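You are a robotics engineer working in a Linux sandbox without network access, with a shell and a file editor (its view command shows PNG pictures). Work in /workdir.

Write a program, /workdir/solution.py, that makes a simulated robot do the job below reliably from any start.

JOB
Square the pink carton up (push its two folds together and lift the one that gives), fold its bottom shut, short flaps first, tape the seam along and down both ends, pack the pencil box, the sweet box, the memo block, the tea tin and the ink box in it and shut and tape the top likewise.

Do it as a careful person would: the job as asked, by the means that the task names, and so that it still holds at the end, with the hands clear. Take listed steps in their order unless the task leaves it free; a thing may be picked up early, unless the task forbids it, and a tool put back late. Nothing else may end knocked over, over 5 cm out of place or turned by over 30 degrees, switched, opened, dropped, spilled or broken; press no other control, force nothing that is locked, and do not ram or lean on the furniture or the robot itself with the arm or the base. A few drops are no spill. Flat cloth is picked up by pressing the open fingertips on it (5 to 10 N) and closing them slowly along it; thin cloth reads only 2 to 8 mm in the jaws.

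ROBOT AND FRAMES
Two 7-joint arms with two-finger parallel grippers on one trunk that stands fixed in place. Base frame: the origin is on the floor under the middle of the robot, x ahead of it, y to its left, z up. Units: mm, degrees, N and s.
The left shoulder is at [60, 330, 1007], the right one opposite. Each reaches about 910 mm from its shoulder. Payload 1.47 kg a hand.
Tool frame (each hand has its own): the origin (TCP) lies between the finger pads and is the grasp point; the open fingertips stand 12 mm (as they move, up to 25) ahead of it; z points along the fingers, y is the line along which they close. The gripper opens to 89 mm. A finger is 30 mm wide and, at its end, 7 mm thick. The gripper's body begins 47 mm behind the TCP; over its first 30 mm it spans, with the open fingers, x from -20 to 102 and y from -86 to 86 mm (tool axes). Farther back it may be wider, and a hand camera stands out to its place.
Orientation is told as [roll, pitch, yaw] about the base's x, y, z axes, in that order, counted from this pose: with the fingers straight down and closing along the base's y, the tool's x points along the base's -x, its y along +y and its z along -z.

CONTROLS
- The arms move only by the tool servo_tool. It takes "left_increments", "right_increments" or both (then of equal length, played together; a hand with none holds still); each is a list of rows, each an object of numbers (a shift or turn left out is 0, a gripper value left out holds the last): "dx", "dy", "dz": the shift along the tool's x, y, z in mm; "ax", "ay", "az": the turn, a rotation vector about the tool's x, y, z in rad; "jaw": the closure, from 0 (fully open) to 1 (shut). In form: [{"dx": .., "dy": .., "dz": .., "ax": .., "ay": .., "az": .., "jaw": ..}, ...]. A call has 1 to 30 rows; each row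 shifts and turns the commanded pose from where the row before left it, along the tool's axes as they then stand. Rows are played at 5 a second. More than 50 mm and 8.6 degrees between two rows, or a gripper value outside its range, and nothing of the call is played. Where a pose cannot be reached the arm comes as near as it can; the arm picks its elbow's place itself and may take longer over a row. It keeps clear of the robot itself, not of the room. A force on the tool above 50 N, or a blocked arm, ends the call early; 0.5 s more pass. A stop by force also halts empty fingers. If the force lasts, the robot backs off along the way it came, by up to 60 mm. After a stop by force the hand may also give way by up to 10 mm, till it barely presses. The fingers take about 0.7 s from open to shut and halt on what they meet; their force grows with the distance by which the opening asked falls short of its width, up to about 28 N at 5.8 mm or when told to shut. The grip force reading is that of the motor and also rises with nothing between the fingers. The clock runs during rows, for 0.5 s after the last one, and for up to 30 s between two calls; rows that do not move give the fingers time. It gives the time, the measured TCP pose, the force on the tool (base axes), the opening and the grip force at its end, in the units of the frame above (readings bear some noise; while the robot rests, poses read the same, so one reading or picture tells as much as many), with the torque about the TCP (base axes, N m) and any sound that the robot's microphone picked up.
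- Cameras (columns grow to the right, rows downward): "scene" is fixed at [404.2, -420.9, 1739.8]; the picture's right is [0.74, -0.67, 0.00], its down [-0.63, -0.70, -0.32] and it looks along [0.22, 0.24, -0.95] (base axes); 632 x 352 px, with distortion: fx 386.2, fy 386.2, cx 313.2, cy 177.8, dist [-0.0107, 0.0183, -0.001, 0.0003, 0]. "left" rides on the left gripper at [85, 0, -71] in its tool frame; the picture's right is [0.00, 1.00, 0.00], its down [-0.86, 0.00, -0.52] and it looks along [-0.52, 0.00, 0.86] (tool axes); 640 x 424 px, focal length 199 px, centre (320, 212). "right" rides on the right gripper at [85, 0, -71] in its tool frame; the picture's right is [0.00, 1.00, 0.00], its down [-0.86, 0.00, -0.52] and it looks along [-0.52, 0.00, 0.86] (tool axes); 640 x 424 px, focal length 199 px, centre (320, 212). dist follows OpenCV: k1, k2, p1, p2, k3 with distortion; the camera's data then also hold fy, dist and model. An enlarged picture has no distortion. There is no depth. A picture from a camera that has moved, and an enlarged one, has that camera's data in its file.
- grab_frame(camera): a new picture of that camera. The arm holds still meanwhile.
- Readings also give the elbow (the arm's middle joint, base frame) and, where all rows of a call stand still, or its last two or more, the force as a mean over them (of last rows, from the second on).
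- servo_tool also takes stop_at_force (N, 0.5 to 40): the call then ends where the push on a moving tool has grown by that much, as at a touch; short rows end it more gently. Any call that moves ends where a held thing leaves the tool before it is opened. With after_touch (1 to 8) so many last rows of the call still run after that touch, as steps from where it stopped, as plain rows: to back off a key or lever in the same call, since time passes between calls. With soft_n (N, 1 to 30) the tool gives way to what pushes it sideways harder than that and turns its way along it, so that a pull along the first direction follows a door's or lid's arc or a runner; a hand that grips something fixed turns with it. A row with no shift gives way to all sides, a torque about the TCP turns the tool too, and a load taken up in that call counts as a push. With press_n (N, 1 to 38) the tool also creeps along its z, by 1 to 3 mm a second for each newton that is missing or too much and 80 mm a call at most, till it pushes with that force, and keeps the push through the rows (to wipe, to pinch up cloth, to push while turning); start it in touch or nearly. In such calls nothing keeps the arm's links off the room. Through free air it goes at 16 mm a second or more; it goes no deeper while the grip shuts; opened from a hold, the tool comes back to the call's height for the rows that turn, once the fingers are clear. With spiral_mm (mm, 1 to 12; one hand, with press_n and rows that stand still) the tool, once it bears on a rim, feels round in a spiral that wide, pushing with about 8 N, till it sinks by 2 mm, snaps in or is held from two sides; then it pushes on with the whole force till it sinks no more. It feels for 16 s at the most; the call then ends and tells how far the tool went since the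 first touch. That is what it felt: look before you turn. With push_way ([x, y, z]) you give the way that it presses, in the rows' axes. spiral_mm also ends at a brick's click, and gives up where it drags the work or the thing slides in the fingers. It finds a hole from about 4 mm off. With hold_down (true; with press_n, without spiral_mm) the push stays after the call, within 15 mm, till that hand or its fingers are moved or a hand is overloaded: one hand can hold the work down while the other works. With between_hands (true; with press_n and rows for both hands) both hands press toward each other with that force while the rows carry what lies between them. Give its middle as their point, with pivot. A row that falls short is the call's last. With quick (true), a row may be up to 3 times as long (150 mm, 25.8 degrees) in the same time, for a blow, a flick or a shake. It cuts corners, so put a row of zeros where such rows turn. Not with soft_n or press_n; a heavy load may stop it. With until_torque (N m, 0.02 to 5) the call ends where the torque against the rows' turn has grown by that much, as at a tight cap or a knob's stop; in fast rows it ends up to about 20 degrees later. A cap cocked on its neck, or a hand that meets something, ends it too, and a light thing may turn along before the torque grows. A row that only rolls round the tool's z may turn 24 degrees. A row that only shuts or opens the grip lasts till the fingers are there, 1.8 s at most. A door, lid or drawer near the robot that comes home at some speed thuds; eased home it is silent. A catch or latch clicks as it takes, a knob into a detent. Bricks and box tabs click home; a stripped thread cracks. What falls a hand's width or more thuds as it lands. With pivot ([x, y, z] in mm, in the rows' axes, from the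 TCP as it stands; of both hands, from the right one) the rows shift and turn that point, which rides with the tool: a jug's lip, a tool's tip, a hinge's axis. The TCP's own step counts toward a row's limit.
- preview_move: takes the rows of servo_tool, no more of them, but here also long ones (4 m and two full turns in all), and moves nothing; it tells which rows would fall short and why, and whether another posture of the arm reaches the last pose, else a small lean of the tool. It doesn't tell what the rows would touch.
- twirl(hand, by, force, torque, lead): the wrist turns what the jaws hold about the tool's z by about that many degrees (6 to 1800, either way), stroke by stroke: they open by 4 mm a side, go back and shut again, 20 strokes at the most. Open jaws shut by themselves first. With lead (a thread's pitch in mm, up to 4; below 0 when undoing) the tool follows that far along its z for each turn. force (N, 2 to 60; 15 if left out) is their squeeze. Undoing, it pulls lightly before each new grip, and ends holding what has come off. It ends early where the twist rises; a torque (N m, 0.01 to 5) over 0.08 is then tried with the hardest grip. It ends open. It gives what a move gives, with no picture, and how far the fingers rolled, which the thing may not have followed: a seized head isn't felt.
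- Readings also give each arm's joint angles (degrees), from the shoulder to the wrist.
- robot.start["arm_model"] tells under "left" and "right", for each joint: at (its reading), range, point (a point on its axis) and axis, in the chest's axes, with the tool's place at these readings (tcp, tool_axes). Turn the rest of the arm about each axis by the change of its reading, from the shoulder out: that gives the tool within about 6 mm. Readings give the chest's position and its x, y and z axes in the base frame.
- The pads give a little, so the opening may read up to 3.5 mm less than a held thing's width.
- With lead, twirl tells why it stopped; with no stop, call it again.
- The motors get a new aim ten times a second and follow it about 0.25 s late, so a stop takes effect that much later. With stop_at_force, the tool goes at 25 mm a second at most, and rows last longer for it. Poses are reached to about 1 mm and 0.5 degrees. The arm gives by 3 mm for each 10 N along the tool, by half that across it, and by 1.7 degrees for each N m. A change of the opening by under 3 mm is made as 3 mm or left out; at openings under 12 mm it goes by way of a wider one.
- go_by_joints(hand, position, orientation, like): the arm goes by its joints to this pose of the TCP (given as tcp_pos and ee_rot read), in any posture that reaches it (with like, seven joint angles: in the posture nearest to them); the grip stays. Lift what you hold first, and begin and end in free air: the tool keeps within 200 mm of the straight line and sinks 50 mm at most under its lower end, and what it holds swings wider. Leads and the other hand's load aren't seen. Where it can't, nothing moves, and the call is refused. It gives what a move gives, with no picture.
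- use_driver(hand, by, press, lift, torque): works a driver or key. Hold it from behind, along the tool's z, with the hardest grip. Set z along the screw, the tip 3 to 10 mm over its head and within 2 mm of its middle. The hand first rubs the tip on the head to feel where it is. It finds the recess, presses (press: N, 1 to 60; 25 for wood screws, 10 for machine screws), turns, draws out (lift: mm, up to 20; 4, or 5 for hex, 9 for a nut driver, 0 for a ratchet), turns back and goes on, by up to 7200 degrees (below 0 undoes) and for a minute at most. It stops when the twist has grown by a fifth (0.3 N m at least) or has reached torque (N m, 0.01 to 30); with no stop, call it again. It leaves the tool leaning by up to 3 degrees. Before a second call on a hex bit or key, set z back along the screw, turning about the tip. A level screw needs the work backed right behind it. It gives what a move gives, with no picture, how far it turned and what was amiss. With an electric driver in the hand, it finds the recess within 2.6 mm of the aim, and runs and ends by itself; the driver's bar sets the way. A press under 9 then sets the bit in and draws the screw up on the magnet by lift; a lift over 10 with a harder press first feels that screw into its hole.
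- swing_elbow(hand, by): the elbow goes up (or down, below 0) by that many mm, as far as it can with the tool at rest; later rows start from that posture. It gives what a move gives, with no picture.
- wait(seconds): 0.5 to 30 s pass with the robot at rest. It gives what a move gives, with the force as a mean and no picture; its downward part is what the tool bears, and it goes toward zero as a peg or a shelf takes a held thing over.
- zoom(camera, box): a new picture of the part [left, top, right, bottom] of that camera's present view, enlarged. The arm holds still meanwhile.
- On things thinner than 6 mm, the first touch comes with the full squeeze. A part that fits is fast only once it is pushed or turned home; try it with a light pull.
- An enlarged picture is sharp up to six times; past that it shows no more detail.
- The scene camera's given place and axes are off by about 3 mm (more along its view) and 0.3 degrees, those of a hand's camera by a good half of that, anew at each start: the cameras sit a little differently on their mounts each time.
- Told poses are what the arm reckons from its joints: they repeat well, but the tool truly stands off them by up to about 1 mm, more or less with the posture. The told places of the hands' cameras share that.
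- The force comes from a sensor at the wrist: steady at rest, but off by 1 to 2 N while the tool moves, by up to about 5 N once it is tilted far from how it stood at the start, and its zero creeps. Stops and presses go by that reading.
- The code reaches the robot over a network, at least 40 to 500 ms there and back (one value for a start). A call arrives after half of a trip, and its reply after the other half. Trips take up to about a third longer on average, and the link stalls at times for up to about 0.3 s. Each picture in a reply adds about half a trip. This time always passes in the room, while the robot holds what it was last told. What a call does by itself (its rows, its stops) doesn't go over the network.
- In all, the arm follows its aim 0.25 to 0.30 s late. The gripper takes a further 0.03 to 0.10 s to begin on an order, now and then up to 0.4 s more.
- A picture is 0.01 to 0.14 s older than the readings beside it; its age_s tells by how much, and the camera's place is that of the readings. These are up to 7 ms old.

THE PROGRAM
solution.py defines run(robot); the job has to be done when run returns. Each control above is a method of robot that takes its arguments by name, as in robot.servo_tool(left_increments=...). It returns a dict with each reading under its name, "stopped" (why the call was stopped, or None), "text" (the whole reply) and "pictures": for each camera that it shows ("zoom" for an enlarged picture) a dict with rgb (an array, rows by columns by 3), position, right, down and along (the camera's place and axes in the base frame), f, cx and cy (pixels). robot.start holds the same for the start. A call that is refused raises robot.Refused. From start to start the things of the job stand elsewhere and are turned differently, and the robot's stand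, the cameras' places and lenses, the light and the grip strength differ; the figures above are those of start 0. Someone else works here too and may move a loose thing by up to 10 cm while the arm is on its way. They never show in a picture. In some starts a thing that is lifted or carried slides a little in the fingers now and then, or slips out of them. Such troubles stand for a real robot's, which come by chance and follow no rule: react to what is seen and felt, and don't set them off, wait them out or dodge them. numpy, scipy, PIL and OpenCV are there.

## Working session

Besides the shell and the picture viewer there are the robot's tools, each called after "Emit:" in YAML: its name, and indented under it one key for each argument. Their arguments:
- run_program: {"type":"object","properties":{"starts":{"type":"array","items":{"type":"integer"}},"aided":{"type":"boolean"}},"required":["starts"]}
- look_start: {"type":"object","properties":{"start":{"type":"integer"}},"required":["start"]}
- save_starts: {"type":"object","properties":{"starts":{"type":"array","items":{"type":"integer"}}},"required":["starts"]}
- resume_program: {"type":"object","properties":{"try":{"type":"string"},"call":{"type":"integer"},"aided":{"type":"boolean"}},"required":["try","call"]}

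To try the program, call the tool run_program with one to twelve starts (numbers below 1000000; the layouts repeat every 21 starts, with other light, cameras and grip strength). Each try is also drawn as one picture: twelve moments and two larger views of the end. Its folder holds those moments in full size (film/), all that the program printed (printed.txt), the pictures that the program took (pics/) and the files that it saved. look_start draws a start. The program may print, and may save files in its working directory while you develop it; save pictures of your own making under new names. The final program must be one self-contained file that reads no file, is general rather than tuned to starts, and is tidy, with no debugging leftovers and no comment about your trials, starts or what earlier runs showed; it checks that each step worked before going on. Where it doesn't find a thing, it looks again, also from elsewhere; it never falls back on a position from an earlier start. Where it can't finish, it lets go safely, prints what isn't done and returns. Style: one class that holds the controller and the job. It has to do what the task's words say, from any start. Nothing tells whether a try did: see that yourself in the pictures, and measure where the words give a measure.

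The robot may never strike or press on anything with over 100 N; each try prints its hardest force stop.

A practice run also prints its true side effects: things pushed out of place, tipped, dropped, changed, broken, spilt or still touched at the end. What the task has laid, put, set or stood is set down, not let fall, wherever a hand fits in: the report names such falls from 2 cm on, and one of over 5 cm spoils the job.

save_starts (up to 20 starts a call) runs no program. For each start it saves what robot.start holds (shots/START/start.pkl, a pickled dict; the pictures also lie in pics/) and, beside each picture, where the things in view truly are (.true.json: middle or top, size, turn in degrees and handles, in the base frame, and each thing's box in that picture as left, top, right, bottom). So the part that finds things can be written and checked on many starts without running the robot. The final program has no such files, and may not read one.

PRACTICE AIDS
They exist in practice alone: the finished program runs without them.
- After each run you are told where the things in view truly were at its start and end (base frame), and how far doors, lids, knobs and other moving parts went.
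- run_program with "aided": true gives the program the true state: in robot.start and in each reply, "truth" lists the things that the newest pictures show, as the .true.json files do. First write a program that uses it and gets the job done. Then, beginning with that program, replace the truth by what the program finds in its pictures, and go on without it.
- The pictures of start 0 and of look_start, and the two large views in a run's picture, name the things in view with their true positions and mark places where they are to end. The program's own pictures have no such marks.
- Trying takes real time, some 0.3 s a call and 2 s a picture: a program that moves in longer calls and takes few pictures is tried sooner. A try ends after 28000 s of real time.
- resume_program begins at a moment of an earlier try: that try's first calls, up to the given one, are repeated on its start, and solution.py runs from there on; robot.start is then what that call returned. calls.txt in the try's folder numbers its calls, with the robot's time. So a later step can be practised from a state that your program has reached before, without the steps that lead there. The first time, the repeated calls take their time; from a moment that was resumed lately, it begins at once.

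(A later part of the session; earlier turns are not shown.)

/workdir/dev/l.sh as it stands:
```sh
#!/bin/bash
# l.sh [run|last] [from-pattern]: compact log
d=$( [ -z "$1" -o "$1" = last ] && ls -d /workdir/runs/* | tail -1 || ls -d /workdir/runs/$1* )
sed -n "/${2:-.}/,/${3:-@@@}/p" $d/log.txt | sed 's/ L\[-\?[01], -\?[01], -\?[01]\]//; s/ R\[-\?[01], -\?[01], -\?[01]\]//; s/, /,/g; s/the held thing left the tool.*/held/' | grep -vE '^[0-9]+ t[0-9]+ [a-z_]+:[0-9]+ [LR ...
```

Emit:
run_program:
  starts: [0,1,2,3,4,5]
  aided: true

```text
start 0: the program ran to its end; ended at 412 s after 198 calls; force stops 0; side effects: none; picture: runs/041_start0/film.png
truly, at the start (base frame, mm): pink carton middle [647.0, -247.0, 742.0], turned -104.0 degrees; pencil box middle [791.0, -51.0, 751.0], turned -111.0 degrees; pink carton inside top [604.0, -235.0, 818.0], turned -104.0 degrees; sweet box middle [639.0, 101.0, 753.0], turned 53.0 degrees; memo block middle [803.0, 141.0, 755.0], turned -12.0 degrees; tea tin middle [575.0, -3.0, 759.0], turned 157.0 degrees; ink box middle [678.0, -31.0, 760.0], turned 94.0 degrees; pink carton front bottom flap middle [561.0, -224.0, 742.0], turned to 0.0 degrees (shut 90.0, open 0.0); pink carton left bottom flap middle [573.0, -196.0, 748.0], turned to 0.0 degrees (shut 90.0, open 0.0); pink carton back bottom flap middle [524.0, -370.0, 751.0], turned to 0.0 degrees (shut 90.0, open 0.0); pink carton right bottom flap middle [520.0, -400.0, 744.0], turned to -0.0 degrees (shut 90.0, open 0.0); pink carton left wall middle [655.0, -217.0, 748.0], turned to 2.0 degrees (shut 90.0, open 0.0); pink carton back wall middle [610.0, -392.0, 751.0], turned to 178.0 degrees (shut 90.0, open 0.0); pink carton left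 top flap middle [737.0, -239.0, 748.0], turned to 0.0 degrees (shut 90.0, open 0.0); pink carton front top flap middle [733.0, -269.0, 742.0], turned to 0.0 degrees (shut 90.0, open 0.0); pink carton back top flap middle [696.0, -414.0, 751.0], turned to 0.0 degrees (shut 90.0, open 0.0)
truly, at the end (base frame, mm): pencil box middle [706.0, -6.0, 751.0], turned -95.0 degrees; pink carton inside top [604.0, -235.0, 818.0], turned -104.0 degrees; sweet box middle [612.0, 307.0, 753.0], turned 0.0 degrees; memo block middle [803.0, 141.0, 755.0], turned -12.0 degrees; tea tin middle [757.0, 307.0, 759.0], turned 139.0 degrees; ink box middle [662.0, -28.0, 760.0], turned 84.0 degrees; pink carton back bottom flap middle [524.0, -370.0, 751.0], turned to 0.0 degrees (shut 90.0, open 0.0); pink carton back wall middle [610.0, -392.0, 751.0], turned to 178.0 degrees (shut 90.0, open 0.0); pink carton front bottom flap middle [561.0, -224.0, 742.0], turned to 0.0 degrees (shut 90.0, open 0.0); pink carton left bottom flap middle [573.0, -196.0, 748.0], turned to 0.0 degrees (shut 90.0, open 0.0)
truly, parts that move: pink carton front bottom flap turns from 90 (shut) to 0 (open) degrees: 0 at the start, 0 to 0 on the way, 0 at the end; pink carton left bottom flap turns from 90 (shut) to 0 (open) degrees: 0 at the start, 0 to 0 on the way, 0 at the end; pink carton back bottom flap turns from 90 (shut) to 0 (open) degrees: 0 at the start, 0 to 0 on the way, 0 at the end; pink carton right bottom flap turns from 90 (shut) to 0 (open) degrees: -0 at the start, -0 to -0 on the way, -0 at the end; pink carton left wall turns from 90 (shut) to 0 (open) degrees: 2 at the start, 2 to 2 on the way, 2 at the end; pink carton back wall turns from 90 (shut) to 0 (open) degrees: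 178 at the start, 178 to 178 on the way, 178 at the end; pink carton left top flap turns from 90 (shut) to 0 (open) degrees: 0 at the start, 0 to 0 on the way, 0 at the end; pink carton front top flap turns from 90 (shut) to 0 (open) degrees: 0 at the start, 0 to 0 on the way, 0 at the end
FAILED RuntimeError('the goods could not be moved aside')

start 1: the program ran to its end; ended at 145 s after 74 calls; force stops 0; side effects: none; picture: runs/041_start1/film.png
truly, at the start (base frame, mm): pink carton middle [715.0, -222.0, 742.0], turned -104.0 degrees; pencil box middle [791.0, 21.0, 751.0], turned -71.0 degrees; pink carton inside top [671.0, -212.0, 818.0], turned -104.0 degrees; sweet box middle [642.0, 127.0, 753.0], turned 161.0 degrees; memo block middle [680.0, -34.0, 755.0], turned -134.0 degrees; tea tin middle [548.0, -8.0, 759.0], turned 79.0 degrees; ink box middle [731.0, 161.0, 760.0], turned 53.0 degrees; pink carton back bottom flap middle [592.0, -347.0, 751.0], turned to 0.0 degrees (shut 90.0, open 0.0); pink carton front bottom flap middle [628.0, -201.0, 742.0], turned to 0.0 degrees (shut 90.0, open 0.0); pink carton left bottom flap middle [639.0, -173.0, 748.0], turned to 0.0 degrees (shut 90.0, open 0.0); pink carton back wall middle [678.0, -368.0, 751.0], turned to 178.0 degrees (shut 90.0, open 0.0)
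truly, at the end (base frame, mm): pencil box middle [863.0, 354.0, 751.0], turned 0.0 degrees; pink carton inside top [671.0, -212.0, 818.0], turned -104.0 degrees; sweet box middle [611.0, 353.0, 753.0], turned 180.0 degrees; memo block middle [692.0, 352.0, 755.0], turned -90.0 degrees; tea tin middle [758.0, 352.0, 759.0], turned 47.0 degrees; ink box middle [535.0, 352.0, 760.0], turned 90.0 degrees; pink carton back bottom flap middle [592.0, -347.0, 751.0], turned to 0.0 degrees (shut 90.0, open 0.0); pink carton back wall middle [678.0, -368.0, 751.0], turned to 178.0 degrees (shut 90.0, open 0.0)
truly, parts that move: pink carton back bottom flap turns from 90 (shut) to 0 (open) degrees: 0 at the start, 0 to 0 on the way, 0 at the end; pink carton front bottom flap turns from 90 (shut) to 0 (open) degrees: 0 at the start, 0 to 0 on the way, 0 at the end; pink carton left bottom flap turns from 90 (shut) to 0 (open) degrees: 0 at the start, 0 to 0 on the way, 0 at the end; pink carton back wall turns from 90 (shut) to 0 (open) degrees: 178 at the start, 178 to 178 on the way, 178 at the end; pink carton left wall turns from 90 (shut) to 0 (open) degrees: 2 at the start, 2 to 2 on the way, 2 at the end; pink carton left top flap turns from 90 (shut) to 0 (open) degrees: 0 at the start, 0 to 0 on the way, 0 at the end; pink carton front top flap turns from 90 (shut) to 0 (open) degrees: 0 at the start, 0 to 0 on the way, 0 at the end; pink carton back top flap turns from 90 (shut) to 0 (open) degrees: 0 at the start, 0 to 0 on the way, 0 at the end
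FAILED RuntimeError('the right arm cannot follow the way')

start 2: the program ran to its end; ended at 1189 s after 524 calls; force stops 0; side effects: ink box was let fall 2 cm into its place; picture: runs/041_start2/film.png
truly, at the start (base frame, mm): pink carton middle [630.0, -36.0, 742.0], turned -84.0 degrees; pencil box middle [842.0, 185.0, 751.0], turned 14.0 degrees; pink carton inside top [586.0, -41.0, 818.0], turned -84.0 degrees; sweet box middle [531.0, 186.0, 753.0], turned 8.0 degrees; memo block middle [824.0, 79.0, 755.0], turned -78.0 degrees; tea tin middle [704.0, 294.0, 759.0], turned -9.0 degrees; ink box middle [801.0, 277.0, 760.0], turned -114.0 degrees; pink carton back bottom flap middle [558.0, -195.0, 751.0], turned to 0.0 degrees (shut 90.0, open 0.0); pink carton front bottom flap middle [542.0, -46.0, 742.0], turned to 0.0 degrees (shut 90.0, open 0.0); pink carton left bottom flap middle [543.0, -16.0, 748.0], turned to 0.0 degrees (shut 90.0, open 0.0); pink carton back wall middle [647.0, -185.0, 751.0], turned to 178.0 degrees (shut 90.0, open 0.0); pink carton left wall middle [627.0, -6.0, 748.0], turned to 2.0 degrees (shut 90.0, open 0.0); pink carton back top flap middle [735.0, -176.0, 751.0], turned to 0.0 degrees (shut 90.0, open 0.0); pink carton left top flap middle [711.0, 3.0, 748.0], turned to 0.0 degrees (shut 90.0, open 0.0); pink carton front top flap middle [719.0, -27.0, 742.0], turned to 0.0 degrees (shut 90.0, open 0.0)
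truly, at the end (base frame, mm): pink carton middle [590.0, -121.0, 792.0], turned 164.0 degrees; pink carton back top flap middle [622.0, -10.0, 843.0], turned to 90.3 degrees (shut 90.0, open 0.0); pink carton front top flap middle [600.0, -84.0, 843.0], turned to 90.3 degrees (shut 90.0, open 0.0); pink carton right top flap middle [545.0, -29.0, 839.0], turned to 90.0 degrees (shut 90.0, open 0.0); pink carton back wall middle [632.0, 27.0, 792.0], turned to 89.6 degrees (shut 90.0, open 0.0); pink carton left top flap middle [677.0, -65.0, 839.0], turned to 90.0 degrees (shut 90.0, open 0.0); pink carton right wall middle [508.0, -18.0, 792.0], turned to 90.4 degrees (shut 90.0, open 0.0); blue tape gun middle [685.0, -463.0, 769.0], turned 5.0 degrees; pink carton left wall middle [714.0, -76.0, 792.0], turned to 90.4 degrees (shut 90.0, open 0.0)
truly, parts that move: pink carton back bottom flap turns from 90 (shut) to 0 (open) degrees: 0 at the start, 0 to 90.3 on the way, 90 at the end; pink carton front bottom flap turns from 90 (shut) to 0 (open) degrees: 0 at the start, 0 to 90.3 on the way, 90 at the end; pink carton left bottom flap turns from 90 (shut) to 0 (open) degrees: 0 at the start, 0 to 141.2 on the way, 89.7 at the end; pink carton back wall turns from 90 (shut) to 0 (open) degrees: 178 at the start, 45 to 178 on the way, 89.6 at the end; pink carton left wall turns from 90 (shut) to 0 (open) degrees: 2 at the start, 2 to 135 on the way, 90.4 at the end; pink carton back top flap turns from 90 (shut) to 0 (open) degrees: 0 at the start, -76.5 to 90.3 on the way, 90.3 at the end; pink carton left top flap turns from 90 (shut) to 0 (open) degrees: 0 at the start, 0 to 145.4 on the way, 90 at the end; pink carton front top flap turns from 90 (shut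) to 0 (open) degrees: 0 at the start, -74.3 to 90.3 on the way, 90.3 at the end
Taping is begun again: the tape gun is not seen in the hand
DONE

start 3: the program ran to its end; ended at 169 s after 104 calls; force stops 0; side effects: none; picture: runs/041_start3/film.png
truly, at the start (base frame, mm): pencil box middle [878.0, 153.0, 751.0], turned -119.0 degrees; pink carton inside top [672.0, -134.0, 818.0], turned -119.0 degrees; sweet box middle [631.0, 204.0, 753.0], turned -17.0 degrees; memo block middle [663.0, 45.0, 755.0], turned -126.0 degrees; tea tin middle [729.0, 253.0, 759.0], turned -3.0 degrees; ink box middle [556.0, 25.0, 760.0], turned 36.0 degrees; pink carton back bottom flap middle [561.0, -244.0, 751.0], turned to 0.0 degrees (shut 90.0, open 0.0); pink carton right bottom flap middle [550.0, -272.0, 744.0], turned to -0.0 degrees (shut 90.0, open 0.0); pink carton front bottom flap middle [633.0, -113.0, 742.0], turned to 0.0 degrees (shut 90.0, open 0.0); pink carton back wall middle [639.0, -287.0, 751.0], turned to 178.0 degrees (shut 90.0, open 0.0); pink carton left bottom flap middle [651.0, -88.0, 748.0], turned to 0.0 degrees (shut 90.0, open 0.0); pink carton left wall middle [726.0, -129.0, 748.0], turned to 2.0 degrees (shut 90.0, open 0.0); pink carton back top flap middle [717.0, -330.0, 751.0], turned to 0.0 degrees (shut 90.0, open 0.0)
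truly, at the end (base frame, mm): pencil box middle [679.0, 200.0, 751.0], turned -114.0 degrees; pink carton inside top [672.0, -134.0, 818.0], turned -119.0 degrees; sweet box middle [611.0, 407.0, 753.0], turned 0.0 degrees; memo block middle [663.0, 45.0, 755.0], turned -126.0 degrees; tea tin middle [757.0, 407.0, 759.0], turned -29.0 degrees; ink box middle [534.0, 407.0, 760.0], turned 0.0 degrees; pink carton back bottom flap middle [561.0, -244.0, 751.0], turned to 0.0 degrees (shut 90.0, open 0.0); pink carton right wall middle [624.0, -314.0, 744.0], turned to 2.0 degrees (shut 90.0, open 0.0); pink carton back wall middle [639.0, -287.0, 751.0], turned to 178.0 degrees (shut 90.0, open 0.0)
truly, parts that move: pink carton back bottom flap turns from 90 (shut) to 0 (open) degrees: 0 at the start, 0 to 0 on the way, 0 at the end; pink carton right bottom flap turns from 90 (shut) to 0 (open) degrees: -0 at the start, -0 to -0 on the way, -0 at the end; pink carton front bottom flap turns from 90 (shut) to 0 (open) degrees: 0 at the start, 0 to 0 on the way, 0 at the end; pink carton back wall turns from 90 (shut) to 0 (open) degrees: 178 at the start, 178 to 178 on the way, 178 at the end; pink carton left bottom flap turns from 90 (shut) to 0 (open) degrees: 0 at the start, 0 to 0 on the way, 0 at the end; pink carton left wall turns from 90 (shut) to 0 (open) degrees: 2 at the start, 2 to 2 on the way, 2 at the end; pink carton back top flap turns from 90 (shut) to 0 (open) degrees: 0 at the start, 0 to 0 on the way, 0 at the end; pink carton front top flap turns from 90 (shut) to 0 (open) degrees: 0 at the start, 0 to 0 on the way, 0 at the end
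FAILED RuntimeError('the goods could not be moved aside')

start 4: the program ran to its end; ended at 137 s after 74 calls; force stops 0; side effects: none; picture: runs/041_start4/film.png
truly, at the start (base frame, mm): pink carton middle [612.0, -244.0, 742.0], turned -73.0 degrees; pencil box middle [815.0, 47.0, 751.0], turned 132.0 degrees; pink carton inside top [569.0, -257.0, 818.0], turned -73.0 degrees; sweet box middle [548.0, -63.0, 753.0], turned 64.0 degrees; memo block middle [565.0, 42.0, 755.0], turned -56.0 degrees; tea tin middle [656.0, -22.0, 759.0], turned 12.0 degrees; ink box middle [602.0, 139.0, 760.0], turned 81.0 degrees; pink carton left bottom flap middle [522.0, -239.0, 748.0], turned to 0.0 degrees (shut 90.0, open 0.0); pink carton front bottom flap middle [527.0, -269.0, 742.0], turned to 0.0 degrees (shut 90.0, open 0.0); pink carton back bottom flap middle [570.0, -413.0, 751.0], turned to 0.0 degrees (shut 90.0, open 0.0); pink carton left wall middle [603.0, -215.0, 748.0], turned to 2.0 degrees (shut 90.0, open 0.0); pink carton back wall middle [655.0, -387.0, 751.0], turned to 178.0 degrees (shut 90.0, open 0.0); pink carton left top flap middle [685.0, -191.0, 748.0], turned to 0.0 degrees (shut 90.0, open 0.0); pink carton front top flap middle [697.0, -218.0, 742.0], turned to 0.0 degrees (shut 90.0, open 0.0); pink carton back top flap middle [740.0, -362.0, 751.0], turned to 0.0 degrees (shut 90.0, open 0.0); tea strainer middle [700.0, 833.0, 765.0], turned -90.0 degrees
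truly, at the end (base frame, mm): pink carton middle [612.0, -244.0, 742.0], turned -73.0 degrees; pencil box middle [861.0, 304.0, 751.0], turned 180.0 degrees; pink carton inside top [569.0, -257.0, 818.0], turned -73.0 degrees; sweet box middle [614.0, 303.0, 753.0], turned 0.0 degrees; memo block middle [692.0, 304.0, 755.0], turned -90.0 degrees; tea tin middle [758.0, 305.0, 759.0], turned 10.0 degrees; ink box middle [536.0, 306.0, 760.0], turned 0.0 degrees; pink carton back bottom flap middle [570.0, -413.0, 751.0], turned to 0.0 degrees (shut 90.0, open 0.0); pink carton front bottom flap middle [527.0, -269.0, 742.0], turned to 0.0 degrees (shut 90.0, open 0.0); pink carton left bottom flap middle [522.0, -239.0, 748.0], turned to 0.0 degrees (shut 90.0, open 0.0); pink carton back wall middle [655.0, -387.0, 751.0], turned to 178.0 degrees (shut 90.0, open 0.0); pink carton left wall middle [603.0, -215.0, 748.0], turned to 2.0 degrees (shut 90.0, open 0.0)
truly, parts that move: pink carton left bottom flap turns from 90 (shut) to 0 (open) degrees: 0 at the start, 0 to 0 on the way, 0 at the end; pink carton front bottom flap turns from 90 (shut) to 0 (open) degrees: 0 at the start, 0 to 0 on the way, 0 at the end; pink carton back bottom flap turns from 90 (shut) to 0 (open) degrees: 0 at the start, 0 to 0 on the way, 0 at the end; pink carton left wall turns from 90 (shut) to 0 (open) degrees: 2 at the start, 2 to 2 on the way, 2 at the end; pink carton back wall turns from 90 (shut) to 0 (open) degrees: 178 at the start, 178 to 178 on the way, 178 at the end; pink carton left top flap turns from 90 (shut) to 0 (open) degrees: 0 at the start, 0 to 0 on the way, 0 at the end; pink carton front top flap turns from 90 (shut) to 0 (open) degrees: 0 at the start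, 0 to 0 on the way, 0 at the end; pink carton back top flap turns from 90 (shut) to 0 (open) degrees: 0 at the start, 0 to 0 on the way, 0 at the end
FAILED RuntimeError('the right arm cannot follow the way')

start 5: the program ran to its end; ended at 119 s after 72 calls; force stops 0; side effects: none; picture: runs/041_start5/film.png
truly, at the start (base frame, mm): pencil box middle [823.0, 70.0, 751.0], turned -22.0 degrees; pink carton inside top [619.0, -125.0, 818.0], turned -98.0 degrees; sweet box middle [894.0, 170.0, 753.0], turned -131.0 degrees; memo block middle [646.0, 22.0, 755.0], turned -178.0 degrees; tea tin middle [589.0, 110.0, 759.0], turned 145.0 degrees; ink box middle [687.0, 217.0, 760.0], turned 55.0 degrees; pink carton back bottom flap middle [554.0, -268.0, 751.0], turned to 0.0 degrees (shut 90.0, open 0.0); pink carton front bottom flap middle [575.0, -119.0, 742.0], turned to 0.0 degrees (shut 90.0, open 0.0); pink carton back wall middle [641.0, -280.0, 751.0], turned to 178.0 degrees (shut 90.0, open 0.0); pink carton left bottom flap middle [583.0, -90.0, 748.0], turned to 0.0 degrees (shut 90.0, open 0.0); pink carton left wall middle [667.0, -102.0, 748.0], turned to 2.0 degrees (shut 90.0, open 0.0); pink carton back top flap middle [729.0, -293.0, 751.0], turned to 0.0 degrees (shut 90.0, open 0.0); pink carton front top flap middle [751.0, -144.0, 742.0], turned to 0.0 degrees (shut 90.0, open 0.0); pink carton left top flap middle [751.0, -114.0, 748.0], turned to 0.0 degrees (shut 90.0, open 0.0); blue tape gun middle [677.0, -538.0, 769.0], turned 11.0 degrees
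truly, at the end (base frame, mm): pencil box middle [889.0, -4.0, 751.0], turned -22.0 degrees; pink carton inside top [619.0, -125.0, 818.0], turned -98.0 degrees; sweet box middle [610.0, 406.0, 753.0], turned 180.0 degrees; memo block middle [646.0, 22.0, 755.0], turned -178.0 degrees; tea tin middle [759.0, 404.0, 759.0], turned 118.0 degrees; ink box middle [542.0, 402.0, 760.0], turned 0.0 degrees; pink carton back bottom flap middle [554.0, -268.0, 751.0], turned to 0.0 degrees (shut 90.0, open 0.0); pink carton back wall middle [641.0, -280.0, 751.0], turned to 178.0 degrees (shut 90.0, open 0.0)
truly, parts that move: pink carton back bottom flap turns from 90 (shut) to 0 (open) degrees: 0 at the start, 0 to 0 on the way, 0 at the end; pink carton front bottom flap turns from 90 (shut) to 0 (open) degrees: 0 at the start, 0 to 0 on the way, 0 at the end; pink carton back wall turns from 90 (shut) to 0 (open) degrees: 178 at the start, 178 to 178 on the way, 178 at the end; pink carton left bottom flap turns from 90 (shut) to 0 (open) degrees: 0 at the start, 0 to 0 on the way, 0 at the end; pink carton left wall turns from 90 (shut) to 0 (open) degrees: 2 at the start, 2 to 2 on the way, 2 at the end; pink carton back top flap turns from 90 (shut) to 0 (open) degrees: 0 at the start, 0 to 0 on the way, 0 at the end; pink carton front top flap turns from 90 (shut) to 0 (open) degrees: 0 at the start, 0 to 0 on the way, 0 at the end; pink carton left top flap turns from 90 (shut) to 0 (open) degrees: 0 at the start, 0 to 0 on the way, 0 at the end
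FAILED RuntimeError('the right arm cannot follow the way')
```

```bash
nproc
```

```text
2
```

```bash
cd /workdir
for s in 0 3 5; do echo "#### $s"; W=170 dev/l.sh 041_start$s | grep -v set_down | head -40; done; ls -l --time-style=full-iso runs/041*/log.txt | cut -c30-
```

```text
#### 0
== STAGE 0 check the cameras after call 2  centre [608,-48,740] yaw -90
12 t25 calibrate:439 LR R[1,2,-1] w89/89
  mount [-0.15 -1.38 -2.64 -0.01 -0.09  0.03]
  mount [ 0.85 -1.74 -0.84  0.05  0.04  0.08]
== STAGE 1 move the goods aside after call 23  centre [608,-48,740] yaw -90
  > v006_survey_goods_s edge 352.0 swe[637,100]53 e[-2,-1]-0 mem[800,138]84 e[-3,-3]6 tea[574,-4]48 e[-1,-1]-0 ink[678,-33]94 e[0,-2]-0 pen[790,-53]70 e[-1,-2]1
  > v007_sight_good_l tea[575,-2]106 e[0,1]0 
  > v008_sight_good_l swe[637,101]52 e[-2,0]-1 
46 t92 drag:948 R w62/22 STOP row 10 (right hand): 
47 t95 drag:951 R R[3,1,4] w62/22
  > v009_survey_goods_s edge 352.0 swe[610,306]1 e[-2,-1]1 mem[800,138]84 e[-3,-3]6 tea[755,304]70 e[-2,-3]0 ink[658,-24]85 e[-2,-2]-3 pen[704,-7]85 e[0,-2]1
  > v010_sight_good_l pen[705,-5]84 e[1,0]-0 
57 t118 pick:917 L L[1,0,2] w60/22 STOP row 5 (left hand): 
58 t120 pick:920 L L[1,1,2] w60/22
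  > v011_survey_goods_s edge 352.0 swe[610,306]1 e[-2,-1]1 mem[800,138]84 e[-3,-3]6 tea[755,304]71 e[-2,-3]0 ink[658,-24]84 e[-2,-1]-3 pen[704,-7]85 e[0,-2]1
  > v012_sight_good_l pen[705,-5]84 e[1,0]-0 
68 t143 pick:917 L w60/22 STOP row 4 (left hand): 
  > v013_survey_goods_s edge 352.0 swe[610,306]1 e[-2,-1]1 mem[800,138]84 e[-3,-3]6 tea[755,304]71 e[-2,-3]0 ink[658,-24]85 e[-1,-1]-2 pen[704,-7]85 e[0,-2]1
  > v014_sight_good_l pen[705,-5]84 e[1,0]-0 
79 t166 pick:917 L w60/22 STOP row 4 (left hand): 
  > v015_survey_goods_s edge 352.0 swe[610,306]1 e[-2,-1]1 mem[800,138]84 e[-3,-3]6 tea[755,304]70 e[-2,-3]0 ink[658,-24]83 e[-1,-1]-4 pen[704,-7]85 e[0,-2]1
  > v016_sight_good_l pen[705,-5]84 e[1,0]-0 
90 t189 pick:917 L w60/22 STOP row 5 (left hand): 
  > v017_survey_goods_s edge 352.0 swe[610,306]1 e[-2,-1]1 mem[800,138]84 e[-3,-3]6 tea[755,304]71 e[-2,-3]0 ink[658,-25]84 e[-2,-2]-3 pen[704,-7]85 e[0,-2]1
  > v018_sight_good_l pen[705,-5]84 e[1,0]-0 
101 t213 pick:917 L w60/22 STOP row 4 (left hand): 
  > v019_survey_goods_s edge 352.0 swe[610,306]1 e[-2,-1]1 mem[800,138]84 e[-3,-3]6 tea[755,304]71 e[-2,-3]0 ink[659,-25]84 e[-1,-1]-2 pen[704,-7]85 e[0,-2]1
  > v020_sight_good_l pen[705,-5]84 e[1,0]-0 
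112 t237 pick:917 L w60/22 STOP row 5 (left hand): 
  > v021_survey_goods_s edge 352.0 swe[611,306]1 e[-1,-1]1 mem[800,138]84 e[-3,-3]6 tea[755,304]71 e[-2,-3]0 ink[659,-25]82 e[-1,-1]-4 pen[704,-7]85 e[0,-2]1
  > v022_sight_good_l pen[705,-5]84 e[1,0]-0 
123 t260 pick:917 L w60/22 STOP row 4 (left hand): 
  > v023_survey_goods_s edge 352.0 swe[610,306]1 e[-2,-1]1 mem[800,138]84 e[-3,-3]6 tea[755,304]70 e[-2,-3]0 ink[659,-26]82 e[-1,-1]-3 pen[704,-7]85 e[0,-2]1
  > v024_sight_good_l pen[705,-5]84 e[1,0]0 
134 t283 pick:917 L w60/22 STOP row 5 (left hand): 
135 t284 pick:920 L L[0,0,2] w60/22
  > v025_survey_goods_s edge 352.0 swe[610,306]2 e[-2,-1]2 mem[800,138]84 e[-3,-3]6 tea[755,304]71 e[-2,-3]0 ink[660,-27]83 e[-1,-2]-2 pen[704,-7]85 e[0,-2]1
  > v026_sight_good_l pen[705,-5]84 e[1,0]0 
145 t307 pick:917 L w60/22 STOP row 4 (left hand): 
  > v027_survey_goods_s edge 352.0 swe[610,306]1 e[-2,-1]1 mem[800,138]84 e[-3,-3]6 tea[755,304]71 e[-2,-3]0 ink[660,-27]81 e[-1,-1]-4 pen[704,-7]85 e[0,-2]1
#### 3
== STAGE 0 check the cameras after call 2  centre [608,-48,740] yaw -90
  mount [ 1.12 -0.13 -5.56  0.13  0.02 -0.14]
  mount [ 0.24 -0.58  3.83  0.26 -0.07  0.03]
== STAGE 1 move the goods aside after call 23  centre [608,-48,740] yaw -90
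  > v006_survey_goods_s edge 452.0 swe[631,203]162 e[0,-1]-1 mem[662,42]51 e[-1,-3]-3 tea[730,249]27 e[1,-4]0 ink[555,24]125 e[-1,-1]-1 pen[878,147]62 e[0,-6]1
  > v007_sight_good_l ink[557,25]126 e[1,0]0 
  > v008_sight_good_l swe[630,203]162 e[-1,-1]-1 
  > v009_sight_good_l tea[730,252]116 e[1,-1]0 
53 t102 drag:948 L w22/89 STOP row 9 (left hand): 
54 t104 drag:951 L L[0,0,4] w22/89
  > v010_survey_goods_s edge 452.0 swe[612,407]180 e[1,0]-0 mem[662,42]144 e[-1,-3]0 tea[759,402]69 e[2,-5]0 ink[537,405]91 e[3,-2]1 pen[787,169]68 e[2,-5]1
62 t124 drag:948 L w22/89 STOP row 10 (left hand): 
63 t127 drag:951 L L[1,0,5] w22/89
  > v011_survey_goods_s edge 452.0 swe[612,407]180 e[1,0]-0 mem[663,43]145 e[0,-2]1 tea[759,402]68 e[2,-5]0 ink[537,405]91 e[3,-2]1 pen[680,197]65 e[1,-3]-1
  > v012_survey_goods_s edge 452.0 swe[612,407]180 e[1,0]-0 mem[662,42]51 e[-1,-3]-3 tea[759,402]69 e[2,-5]0 ink[537,405]180 e[3,-2]0 pen[680,197]64 e[1,-3]-2
  > v013_survey_goods_s edge 452.0 swe[612,407]180 e[1,0]-0 mem[662,42]141 e[-1,-3]-3 tea[759,402]69 e[2,-5]0 ink[537,405]91 e[3,-2]1 pen[680,197]64 e[1,-3]-2
  > v014_survey_goods_s edge 452.0 swe[612,407]0 e[1,0]0 mem[662,42]55 e[-1,-3]1 tea[759,402]68 e[2,-5]0 ink[537,405]91 e[3,-2]1 pen[680,197]65 e[1,-3]-1
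  > v015_survey_goods_s edge 452.0 swe[612,407]180 e[1,0]-0 mem[662,42]144 e[-1,-3]0 tea[759,402]69 e[2,-5]0 ink[537,405]91 e[3,-2]1 pen[680,197]65 e[1,-3]-1
  > v016_survey_goods_s edge 452.0 swe[612,407]180 e[1,0]-0 mem[662,42]54 e[-1,-3]0 tea[759,402]69 e[2,-5]0 ink[538,405]89 e[4,-2]-1 pen[680,197]64 e[1,-3]-2
  > v017_survey_goods_s edge 452.0 swe[612,407]180 e[1,0]-0 mem[663,43]145 e[0,-2]1 tea[759,402]69 e[2,-5]0 ink[537,405]91 e[3,-2]1 pen[680,197]65 e[1,-3]-1
  > v018_survey_goods_s edge 452.0 swe[612,407]180 e[1,0]-0 mem[662,42]141 e[-1,-3]-3 tea[759,402]68 e[2,-5]0 ink[537,405]91 e[3,-2]1 pen[680,197]64 e[1,-3]-2
  > v019_survey_goods_s edge 452.0 swe[612,407]180 e[1,0]-0 mem[662,42]144 e[-1,-3]-0 tea[759,402]68 e[2,-5]0 ink[537,405]91 e[3,-2]1 pen[680,197]64 e[1,-3]-2
  > v020_survey_goods_s edge 452.0 swe[612,407]180 e[1,0]-0 mem[663,43]145 e[0,-2]1 tea[759,402]69 e[2,-5]0 ink[537,405]91 e[3,-2]1 pen[680,197]65 e[1,-3]-1
  > v021_survey_goods_s edge 452.0 swe[612,407]-0 e[1,0]-0 mem[662,42]144 e[-1,-3]0 tea[759,402]69 e[2,-5]0 ink[538,405]182 e[4,-2]2 pen[680,197]65 e[1,-3]-1
  > v022_survey_goods_s edge 452.0 swe[612,407]180 e[1,0]-0 mem[662,42]55 e[-1,-3]1 tea[759,402]69 e[2,-5]0 ink[537,405]91 e[3,-2]1 pen[680,197]64 e[1,-3]-2
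Traceback (most recent call last):
  File "solution.py",line 1678,in run
    step()
  File "solution.py",line 1001,in clear_table
    raise RuntimeError("the goods could not be moved aside")
RuntimeError: the goods could not be moved aside
  !! FAILED RuntimeError('the goods could not be moved aside')
  > 23fail front[711,-156,742] yaw-119 tilt0 in[672,-134,818] tube2 B[l0 r-0 f0 b0] T[l0 f0 b0] 
#### 5
== STAGE 0 check the cameras after call 2  centre [608,-48,740] yaw -90
  mount [ 1.36 -0.93  1.85  0.07  0.08 -0.05]
  mount [ 1.67  0.37  2.18 -0.06 -0.07 -0.1 ]
== STAGE 1 move the goods aside after call 23  centre [608,-48,740] yaw -90
  > v006_survey_goods_s edge 450.0 swe[896,174]48 e[2,4]-1 mem[644,25]-0 e[-2,3]-2 tea[587,112]86 e[-2,2]0 ink[686,220]55 e[-1,3]-0 pen[824,72]157 e[1,2]-1
  > v007_sight_good_l tea[588,110]106 e[-1,0]-0 
  > v008_sight_good_l ink[685,214]145 e[-2,-3]-0 
  > v009_sight_good_l pen[824,70]158 e[1,0]0 
  > v010_survey_goods_s edge 450.0 swe[897,175]48 e[3,5]-1 mem[644,25]-0 e[-2,3]-2 tea[759,407]45 e[0,3]0 ink[540,406]90 e[-2,4]-0 pen[891,-2]157 e[2,2]-1
54 t92 drag:948 L L[0,0,2] w22/89 STOP row 8 (left hand): 
55 t95 drag:951 L L[1,-1,4] w22/89
  > v011_survey_goods_s edge 450.0 swe[794,194]50 e[2,5]-0 mem[644,25]-0 e[-2,3]-2 tea[759,407]45 e[0,3]0 ink[540,406]90 e[-2,4]-0 pen[890,-2]157 e[1,2]-1
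  > v012_sight_good_l swe[790,190]49 e[-2,1]-1 
t call last):
  File "solution.py",line 1678,in run
    step()
  File "solution.py",line 998,in clear_table
    self.pull_nearer(name)
  File "solution.py",line 963,in pull_nearer
    self.drag(hand,tip_at(top,axes,-16),tip_at(goal,axes,-16),22)
  File "solution.py",line 946,in drag
    self.prepare(hand,[raised(start,120),start,goal,raised(goal,120)])
  File "solution.py",line 389,in prepare
    self.require(max(ease,direct) > -100,f"the {hand} arm cannot follow the way")
  File "solution.py",line 220,in require
    raise RuntimeError(trouble)
RuntimeError: the right arm cannot follow the way
  !! FAILED RuntimeError('the right arm cannot follow the way')
  > 13fail front[663,-132,742] yaw-98 tilt0 in[619,-125,818] tube2 B[l0 f0 b0] T[l0 f0 b0] 
0 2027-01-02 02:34:38.374367785 +0000 runs/041_start0/log.txt
6 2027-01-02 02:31:27.153877922 +0000 runs/041_start1/log.txt
0 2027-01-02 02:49:30.688941729 +0000 runs/041_start2/log.txt
1 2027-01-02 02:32:02.272917469 +0000 runs/041_start3/log.txt
5 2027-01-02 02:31:17.198612746 +0000 runs/041_start4/log.txt
0 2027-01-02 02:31:05.204553221 +0000 runs/041_start5/log.txt
```

```bash
cd /workdir && W=150 dev/l.sh 041_start2 "STAGE 5" | grep -vE "R\[-?[01],-?[01],-[34]\] w89/22$|push_folds|flaps:" | head -120; tail -12 runs/041_start1/log.txt | cut -c1-150
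```

```text
== STAGE 5 tape the bottom after call 141  centre [611,-46,740] yaw -18
  > v033_sight_box_r [614,-42] -18 [90,52,90,53] e[1,0]-1.1 tube90 B[l87 r88 f52 b52] T[l0 r-0 f0 b1]  q0.95
  > v034_find_gun_r ([596,-487],5) e[-1,1]-0.1
  > v035_sight_gun_r ([597,-488],5) e[0,0]0.1
155 t372 take_gun:1306 R R[-1,0,2] w89/22
  > v036_sight_grip_r [42.5  1.9 42.5] true handle [0,0,-1] centre [0,0,0]
  > v037_sight_grip_r [41.6  3.  42.1] true handle [1,-1,0] centre [0,-1,0]
162 t389 gauge_gun:1353 R R[0,0,-3] w89/22 STOP row 12 (right hand): 
164 t397 run_tape:1403 L R[0,0,-4] w81/22
165 t401 run_tape:1404 L L[-2,1,14] R[-1,0,-4] w64/22
166 t404 run_tape:1407 R L[-1,1,15] R[0,0,-4] w64/22
  > v038_sight_grip_r [40.8  4.2 41.6] true handle [1,0,0] centre [0,-1,0]
175 t418 run_tape:1413 R L[-1,1,14] R[0,0,3] w64/22 | heard: rip
180 t426 run_tape:1418 L w62/22 STOP row 3 (left hand): held
181 t429 run_tape:1418 LR R[-1,0,4] w62/22
182 t432 run_tape:1419 L L[-4,3,18] R[-1,0,4] w63/22
209 t481 run_tape:1431 R L[-1,1,18] R[-9,3,-1] w62/22 | heard: snap
210 t482 run_tape:1432 R L[-1,0,17] R[-1,0,-3] w63/22
211 t487 run_tape:1433 R L[-1,0,17] R[0,1,-4] w63/22
212 t489 run_tape:1435 L R[-1,0,-4] w62/22 STOP row 4 (left hand): held
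213 t492 run_tape:1435 LR R[0,0,-4] w62/22
214 t496 return_gun:1326 R R[-1,0,-3] w62/22
  > v039_sight_grip_r [41.9  3.1 42.2] true handle [0,1,0] centre [0,1,0]
216 t499 return_gun:1330 R R[-1,0,-3] w62/22
217 t502 return_gun:1331 R w62/22 STOP row 10 (right hand): 
  > v042_sight_box_r [616,-42] -17 [90,86,90,87] e[0,1]-0.2 tube90 B[l90 r90 f90 b90] T[l0 r-0 f0 b1]  q0.91
  > v043_is_taped_l tape True
  > v044_is_taped_r tape True
  > v045_is_taped_r tape True
== STAGE 6 turn it upright after call 232  centre [616,-42,740] yaw -17
  > v048_sight_box_r [616,-43] -17 [90,89,90,86] e[0,1]-0.1 tube90 B[l90 r90 f90 b90] T[l0 r-0 f0 b1]  q0.88
244 t567 roll_over:1151 LR L[2,8,1] R[-4,-8,2] w53/54
245 t574 roll_over:1154 LR L[-2,10,0] R[1,-10,-1] w54/52
246 t575 roll_over:1154 LR L[-2,10,2] R[0,-8,3] w54/52
252 t595 roll_over:1151 LR L[1,11,0] R[-1,-10,0] w54/53
253 t602 roll_over:1154 LR L[0,10,0] R[-1,-10,0] w54/53
254 t603 roll_over:1154 LR L[-1,11,5] R[0,-9,5] w54/53
255 t604 roll_over:1156 LR w53/52 STOP row 4 (left hand): held
== STAGE 7 pack the goods after call 257  centre [598,-30,740] yaw 0
  > v051_sight_box_r [599,-29] 0 [0,1,1,0] e[1,1]-0.3 tube90 B[l90 r90 f90 b90] T[l0 r0 f0 b1]  q0.84
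  > v054_sight_box_r [597,-34] -1 [0,-6,0,-8] e[1,1]-1.3 tube90 B[l90 r90 f90 b90] T[l0 r0 f-42 b-44]  q0.83
  > v055_sight_good_l swe[611,455]-0 e[-1,0]-0 
277 t658 pack_one:1483 L L[0,-1,-2] w41/88
279 t662 set_down:926 L w41/88 STOP row 6 (left hand): 
  > v056_sight_good_l mem[691,455]90 e[-1,0]-0 
288 t682 pack_one:1483 L w0/88 STOP row 8 (left hand): held
  > v057_survey_goods_s edge 500.0 mem[666,387]66 e[-1,0]-2 tea[757,453]87 e[-1,0]0 ink[536,455]88 e[0,0]-2 pen[859,456]-0 e[-1,1]-0
  > v058_sight_good_l mem[666,387]68 e[-1,0]-0 
300 t710 pack_one:1483 L L[0,-1,-2] w52/88
302 t715 set_down:926 L w52/88 STOP row 7 (left hand): 
  > v059_sight_good_l tea[757,454]116 e[-1,1]-0 
313 t742 set_down:926 L w53/88 STOP row 7 (left hand): 
  > v060_sight_good_l ink[535,455]180 e[-1,0]-0 
323 t767 pack_one:1484 L L[5,0,14] w41/88
324 t768 set_down:926 L L[-1,0,-4] w41/88 STOP row 3 (left hand): 
  > v061_sight_good_l pen[860,455]0 e[0,0]0 
334 t791 set_down:926 L w39/88 STOP row 5 (left hand): 
  > v062_sight_good_l pen[641,456]180 e[0,0]-0 
343 t809 pick:917 L L[-2,0,2] w39/88
346 t819 set_down:926 L w39/88 STOP row 7 (left hand): 
== STAGE 8 fold the top shut after call 349  centre [597,-34,740] yaw -1
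  > v065_sight_box_r [596,-34] -1 [0,-44,0,-41] e[0,1]0.2 tube90 B[l90 r90 f90 b90] T[l0 r0 f-42 b-44]  q0.89
359 t849 swing_to:1252 R R[-2,0,1] w89/4
  > v068_sight_box_r [606,-48] -90 [0,-43,-1,-42] e[0,1]0.2 tube90 B[l90 r90 f90 b90] T[l0 r0 f-42 b-44]  q0.93
  > v071_sight_box_r [607,-47] -89 [90,-43,90,-42] e[0,2]0.5 tube90 B[l90 r90 f90 b90] T[l87 r86 f-42 b-44]  q0.95
  > v074_sight_box_r [609,-47] -16 [90,-45,90,-43] e[1,0]-0.7 tube90 B[l90 r90 f90 b90] T[l87 r86 f-42 b-44]  q0.96
== STAGE 9 tape the top after call 391  centre [609,-47,740] yaw -16
  > v077_sight_box_r [609,-46] -16 [90,53,90,54] e[0,0]-0.3 tube90 B[l90 r90 f90 b90] T[l87 r87 f52 b51]  q0.96
  > v078_find_gun_r ([594,-486],5) e[-2,1]-0.4
  > v079_sight_gun_r ([595,-486],5) e[-1,1]-0.1
  > v080_sight_grip_r [42.3  5.6 42. ] true handle [1,0,-2] centre [-1,-1,-2]
406 t961 gauge_gun:1346 R R[-2,0,-4] w89/22
  > v081_sight_grip_r None true handle [4,1,-3] centre [-3,-1,-38]
  !! Taping is begun again: the tape gun is not seen in the hand
  > v082_sight_grip_r [32.9 21.5 62.7] true handle [3,1,-6] centre [-3,-1,-40]
418 t986 return_gun:1331 R R[-1,0,-2] w89/22 STOP row 10 (right hand): 
  > v085_sight_box_r [609,-45] -16 [90,90,90,89] e[0,1]-0.3 tube90 B[l90 r90 f90 b90] T[l87 r87 f52 b51]  q0.79
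  > v086_is_taped_l tape False
  > v089_sight_box_r [610,-45] -16 [90,52,90,52] e[0,1]-0.1 tube90 B[l90 r90 f90 b90] T[l87 r87 f52 b51]  q0.96
  > v090_find_gun_r ([595,-485],5) e[-1,2]-0.2
  > v091_sight_gun_r ([596,-486],5) e[0,1]0.2
439 t1018 take_gun:1306 R R[-1,0,2] w89/22
  > v092_sight_grip_r [41.5  2.5 42.2] true handle [0,0,-1] centre [0,-1,-1]
  > v093_sight_grip_r [40.4  5.4 41.4] true handle [2,-1,0] centre [2,0,0]
446 t1033 gauge_gun:1353 R R[-1,0,-2] w89/22 STOP row 11 (right hand): 
450 t1045 run_tape:1403 L R[-1,0,-4] w80/22
451 t1049 run_tape:1404 L L[-3,0,13] R[-1,0,-4] w64/22
452 t1051 run_tape:1407 R L[-3,0,13] R[-1,1,-4] w64/22
  > v094_sight_grip_r [41.4  2.9 42.4] true handle [3,0,1] centre [2,0,0]
461 t1066 run_tape:1413 R L[-2,0,13] R[0,0,3] w64/22 | heard: rip
466 t1073 run_tape:1418 L w62/22 STOP row 3 (left hand): held
467 t1077 run_tape:1418 LR R[-1,0,4] w62/22
468 t1079 run_tape:1419 L L[-6,2,18] R[-1,0,4] w64/22
494 t1127 run_tape:1431 R L[-1,0,17] R[-9,3,0] w63/22 | heard: snap
495 t1128 run_tape:1432 R L[-2,0,18] R[-1,0,-4] w63/22
496 t1133 run_tape:1433 R L[-2,0,18] R[-1,0,-4] w63/22
497 t1135 run_tape:1435 L R[-1,0,-4] w62/22 STOP row 4 (left hand): held
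498 t1137 run_tape:1435 LR R[-1,0,-4] w62/22
499 t1141 return_gun:1326 R R[-1,0,-3] w62/22
  > v095_sight_grip_r [42.1  2.5 42.8] true handle [0,1,-2] centre [0,0,-2]
501 t1144 return_gun:1330 R R[-1,0,-3] w62/22
502 t1147 return_gun:1331 R w62/22 STOP row 10 (right hand): 
  > v098_sight_box_r [611,-46] -16 [90,89,90,89] e[0,1]0.2 tube90 B[l90 r90 f90 b90] T[l90 r90 f90 b90]  q0.91
  > v099_is_taped_l tape True
  > v100_is_taped_r tape True
  > v101_is_taped_r tape True
  > 102end front[590,-121,792] yaw164 tilt90 in[611,-47,748] tube90 B[l90 r90 f90 b90] T[l90 r90 f90 b90] 
== DONE
  !! DONE
  File "solution.py", line 1012, in watch
    self.prepare(hand, [poses[hand][:2]])
    ~~~~~~~~~~~~^^^^^^^^^^^^^^^^^^^^^^^^^
  File "solution.py", line 389, in prepare
    self.require(max(ease, direct) > -100, f"the {hand} arm cannot follow the way")
    ~~~~~~~~~~~~^^^^^^^^^^^^^^^^^^^^^^^^^^^^^^^^^^^^^^^^^^^^^^^^^^^^^^^^^^^^^^^^^^^
  File "solution.py", line 220, in require
    raise RuntimeError(trouble)
RuntimeError: the right arm cannot follow the way

  !! FAILED RuntimeError('the right arm cannot follow the way')
  > 13fail front[715, -222, 742] yaw-104 tilt0 in[671, -212, 818] tube2 B[l0 f0 b0] T[l0 f0 b0] 
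```

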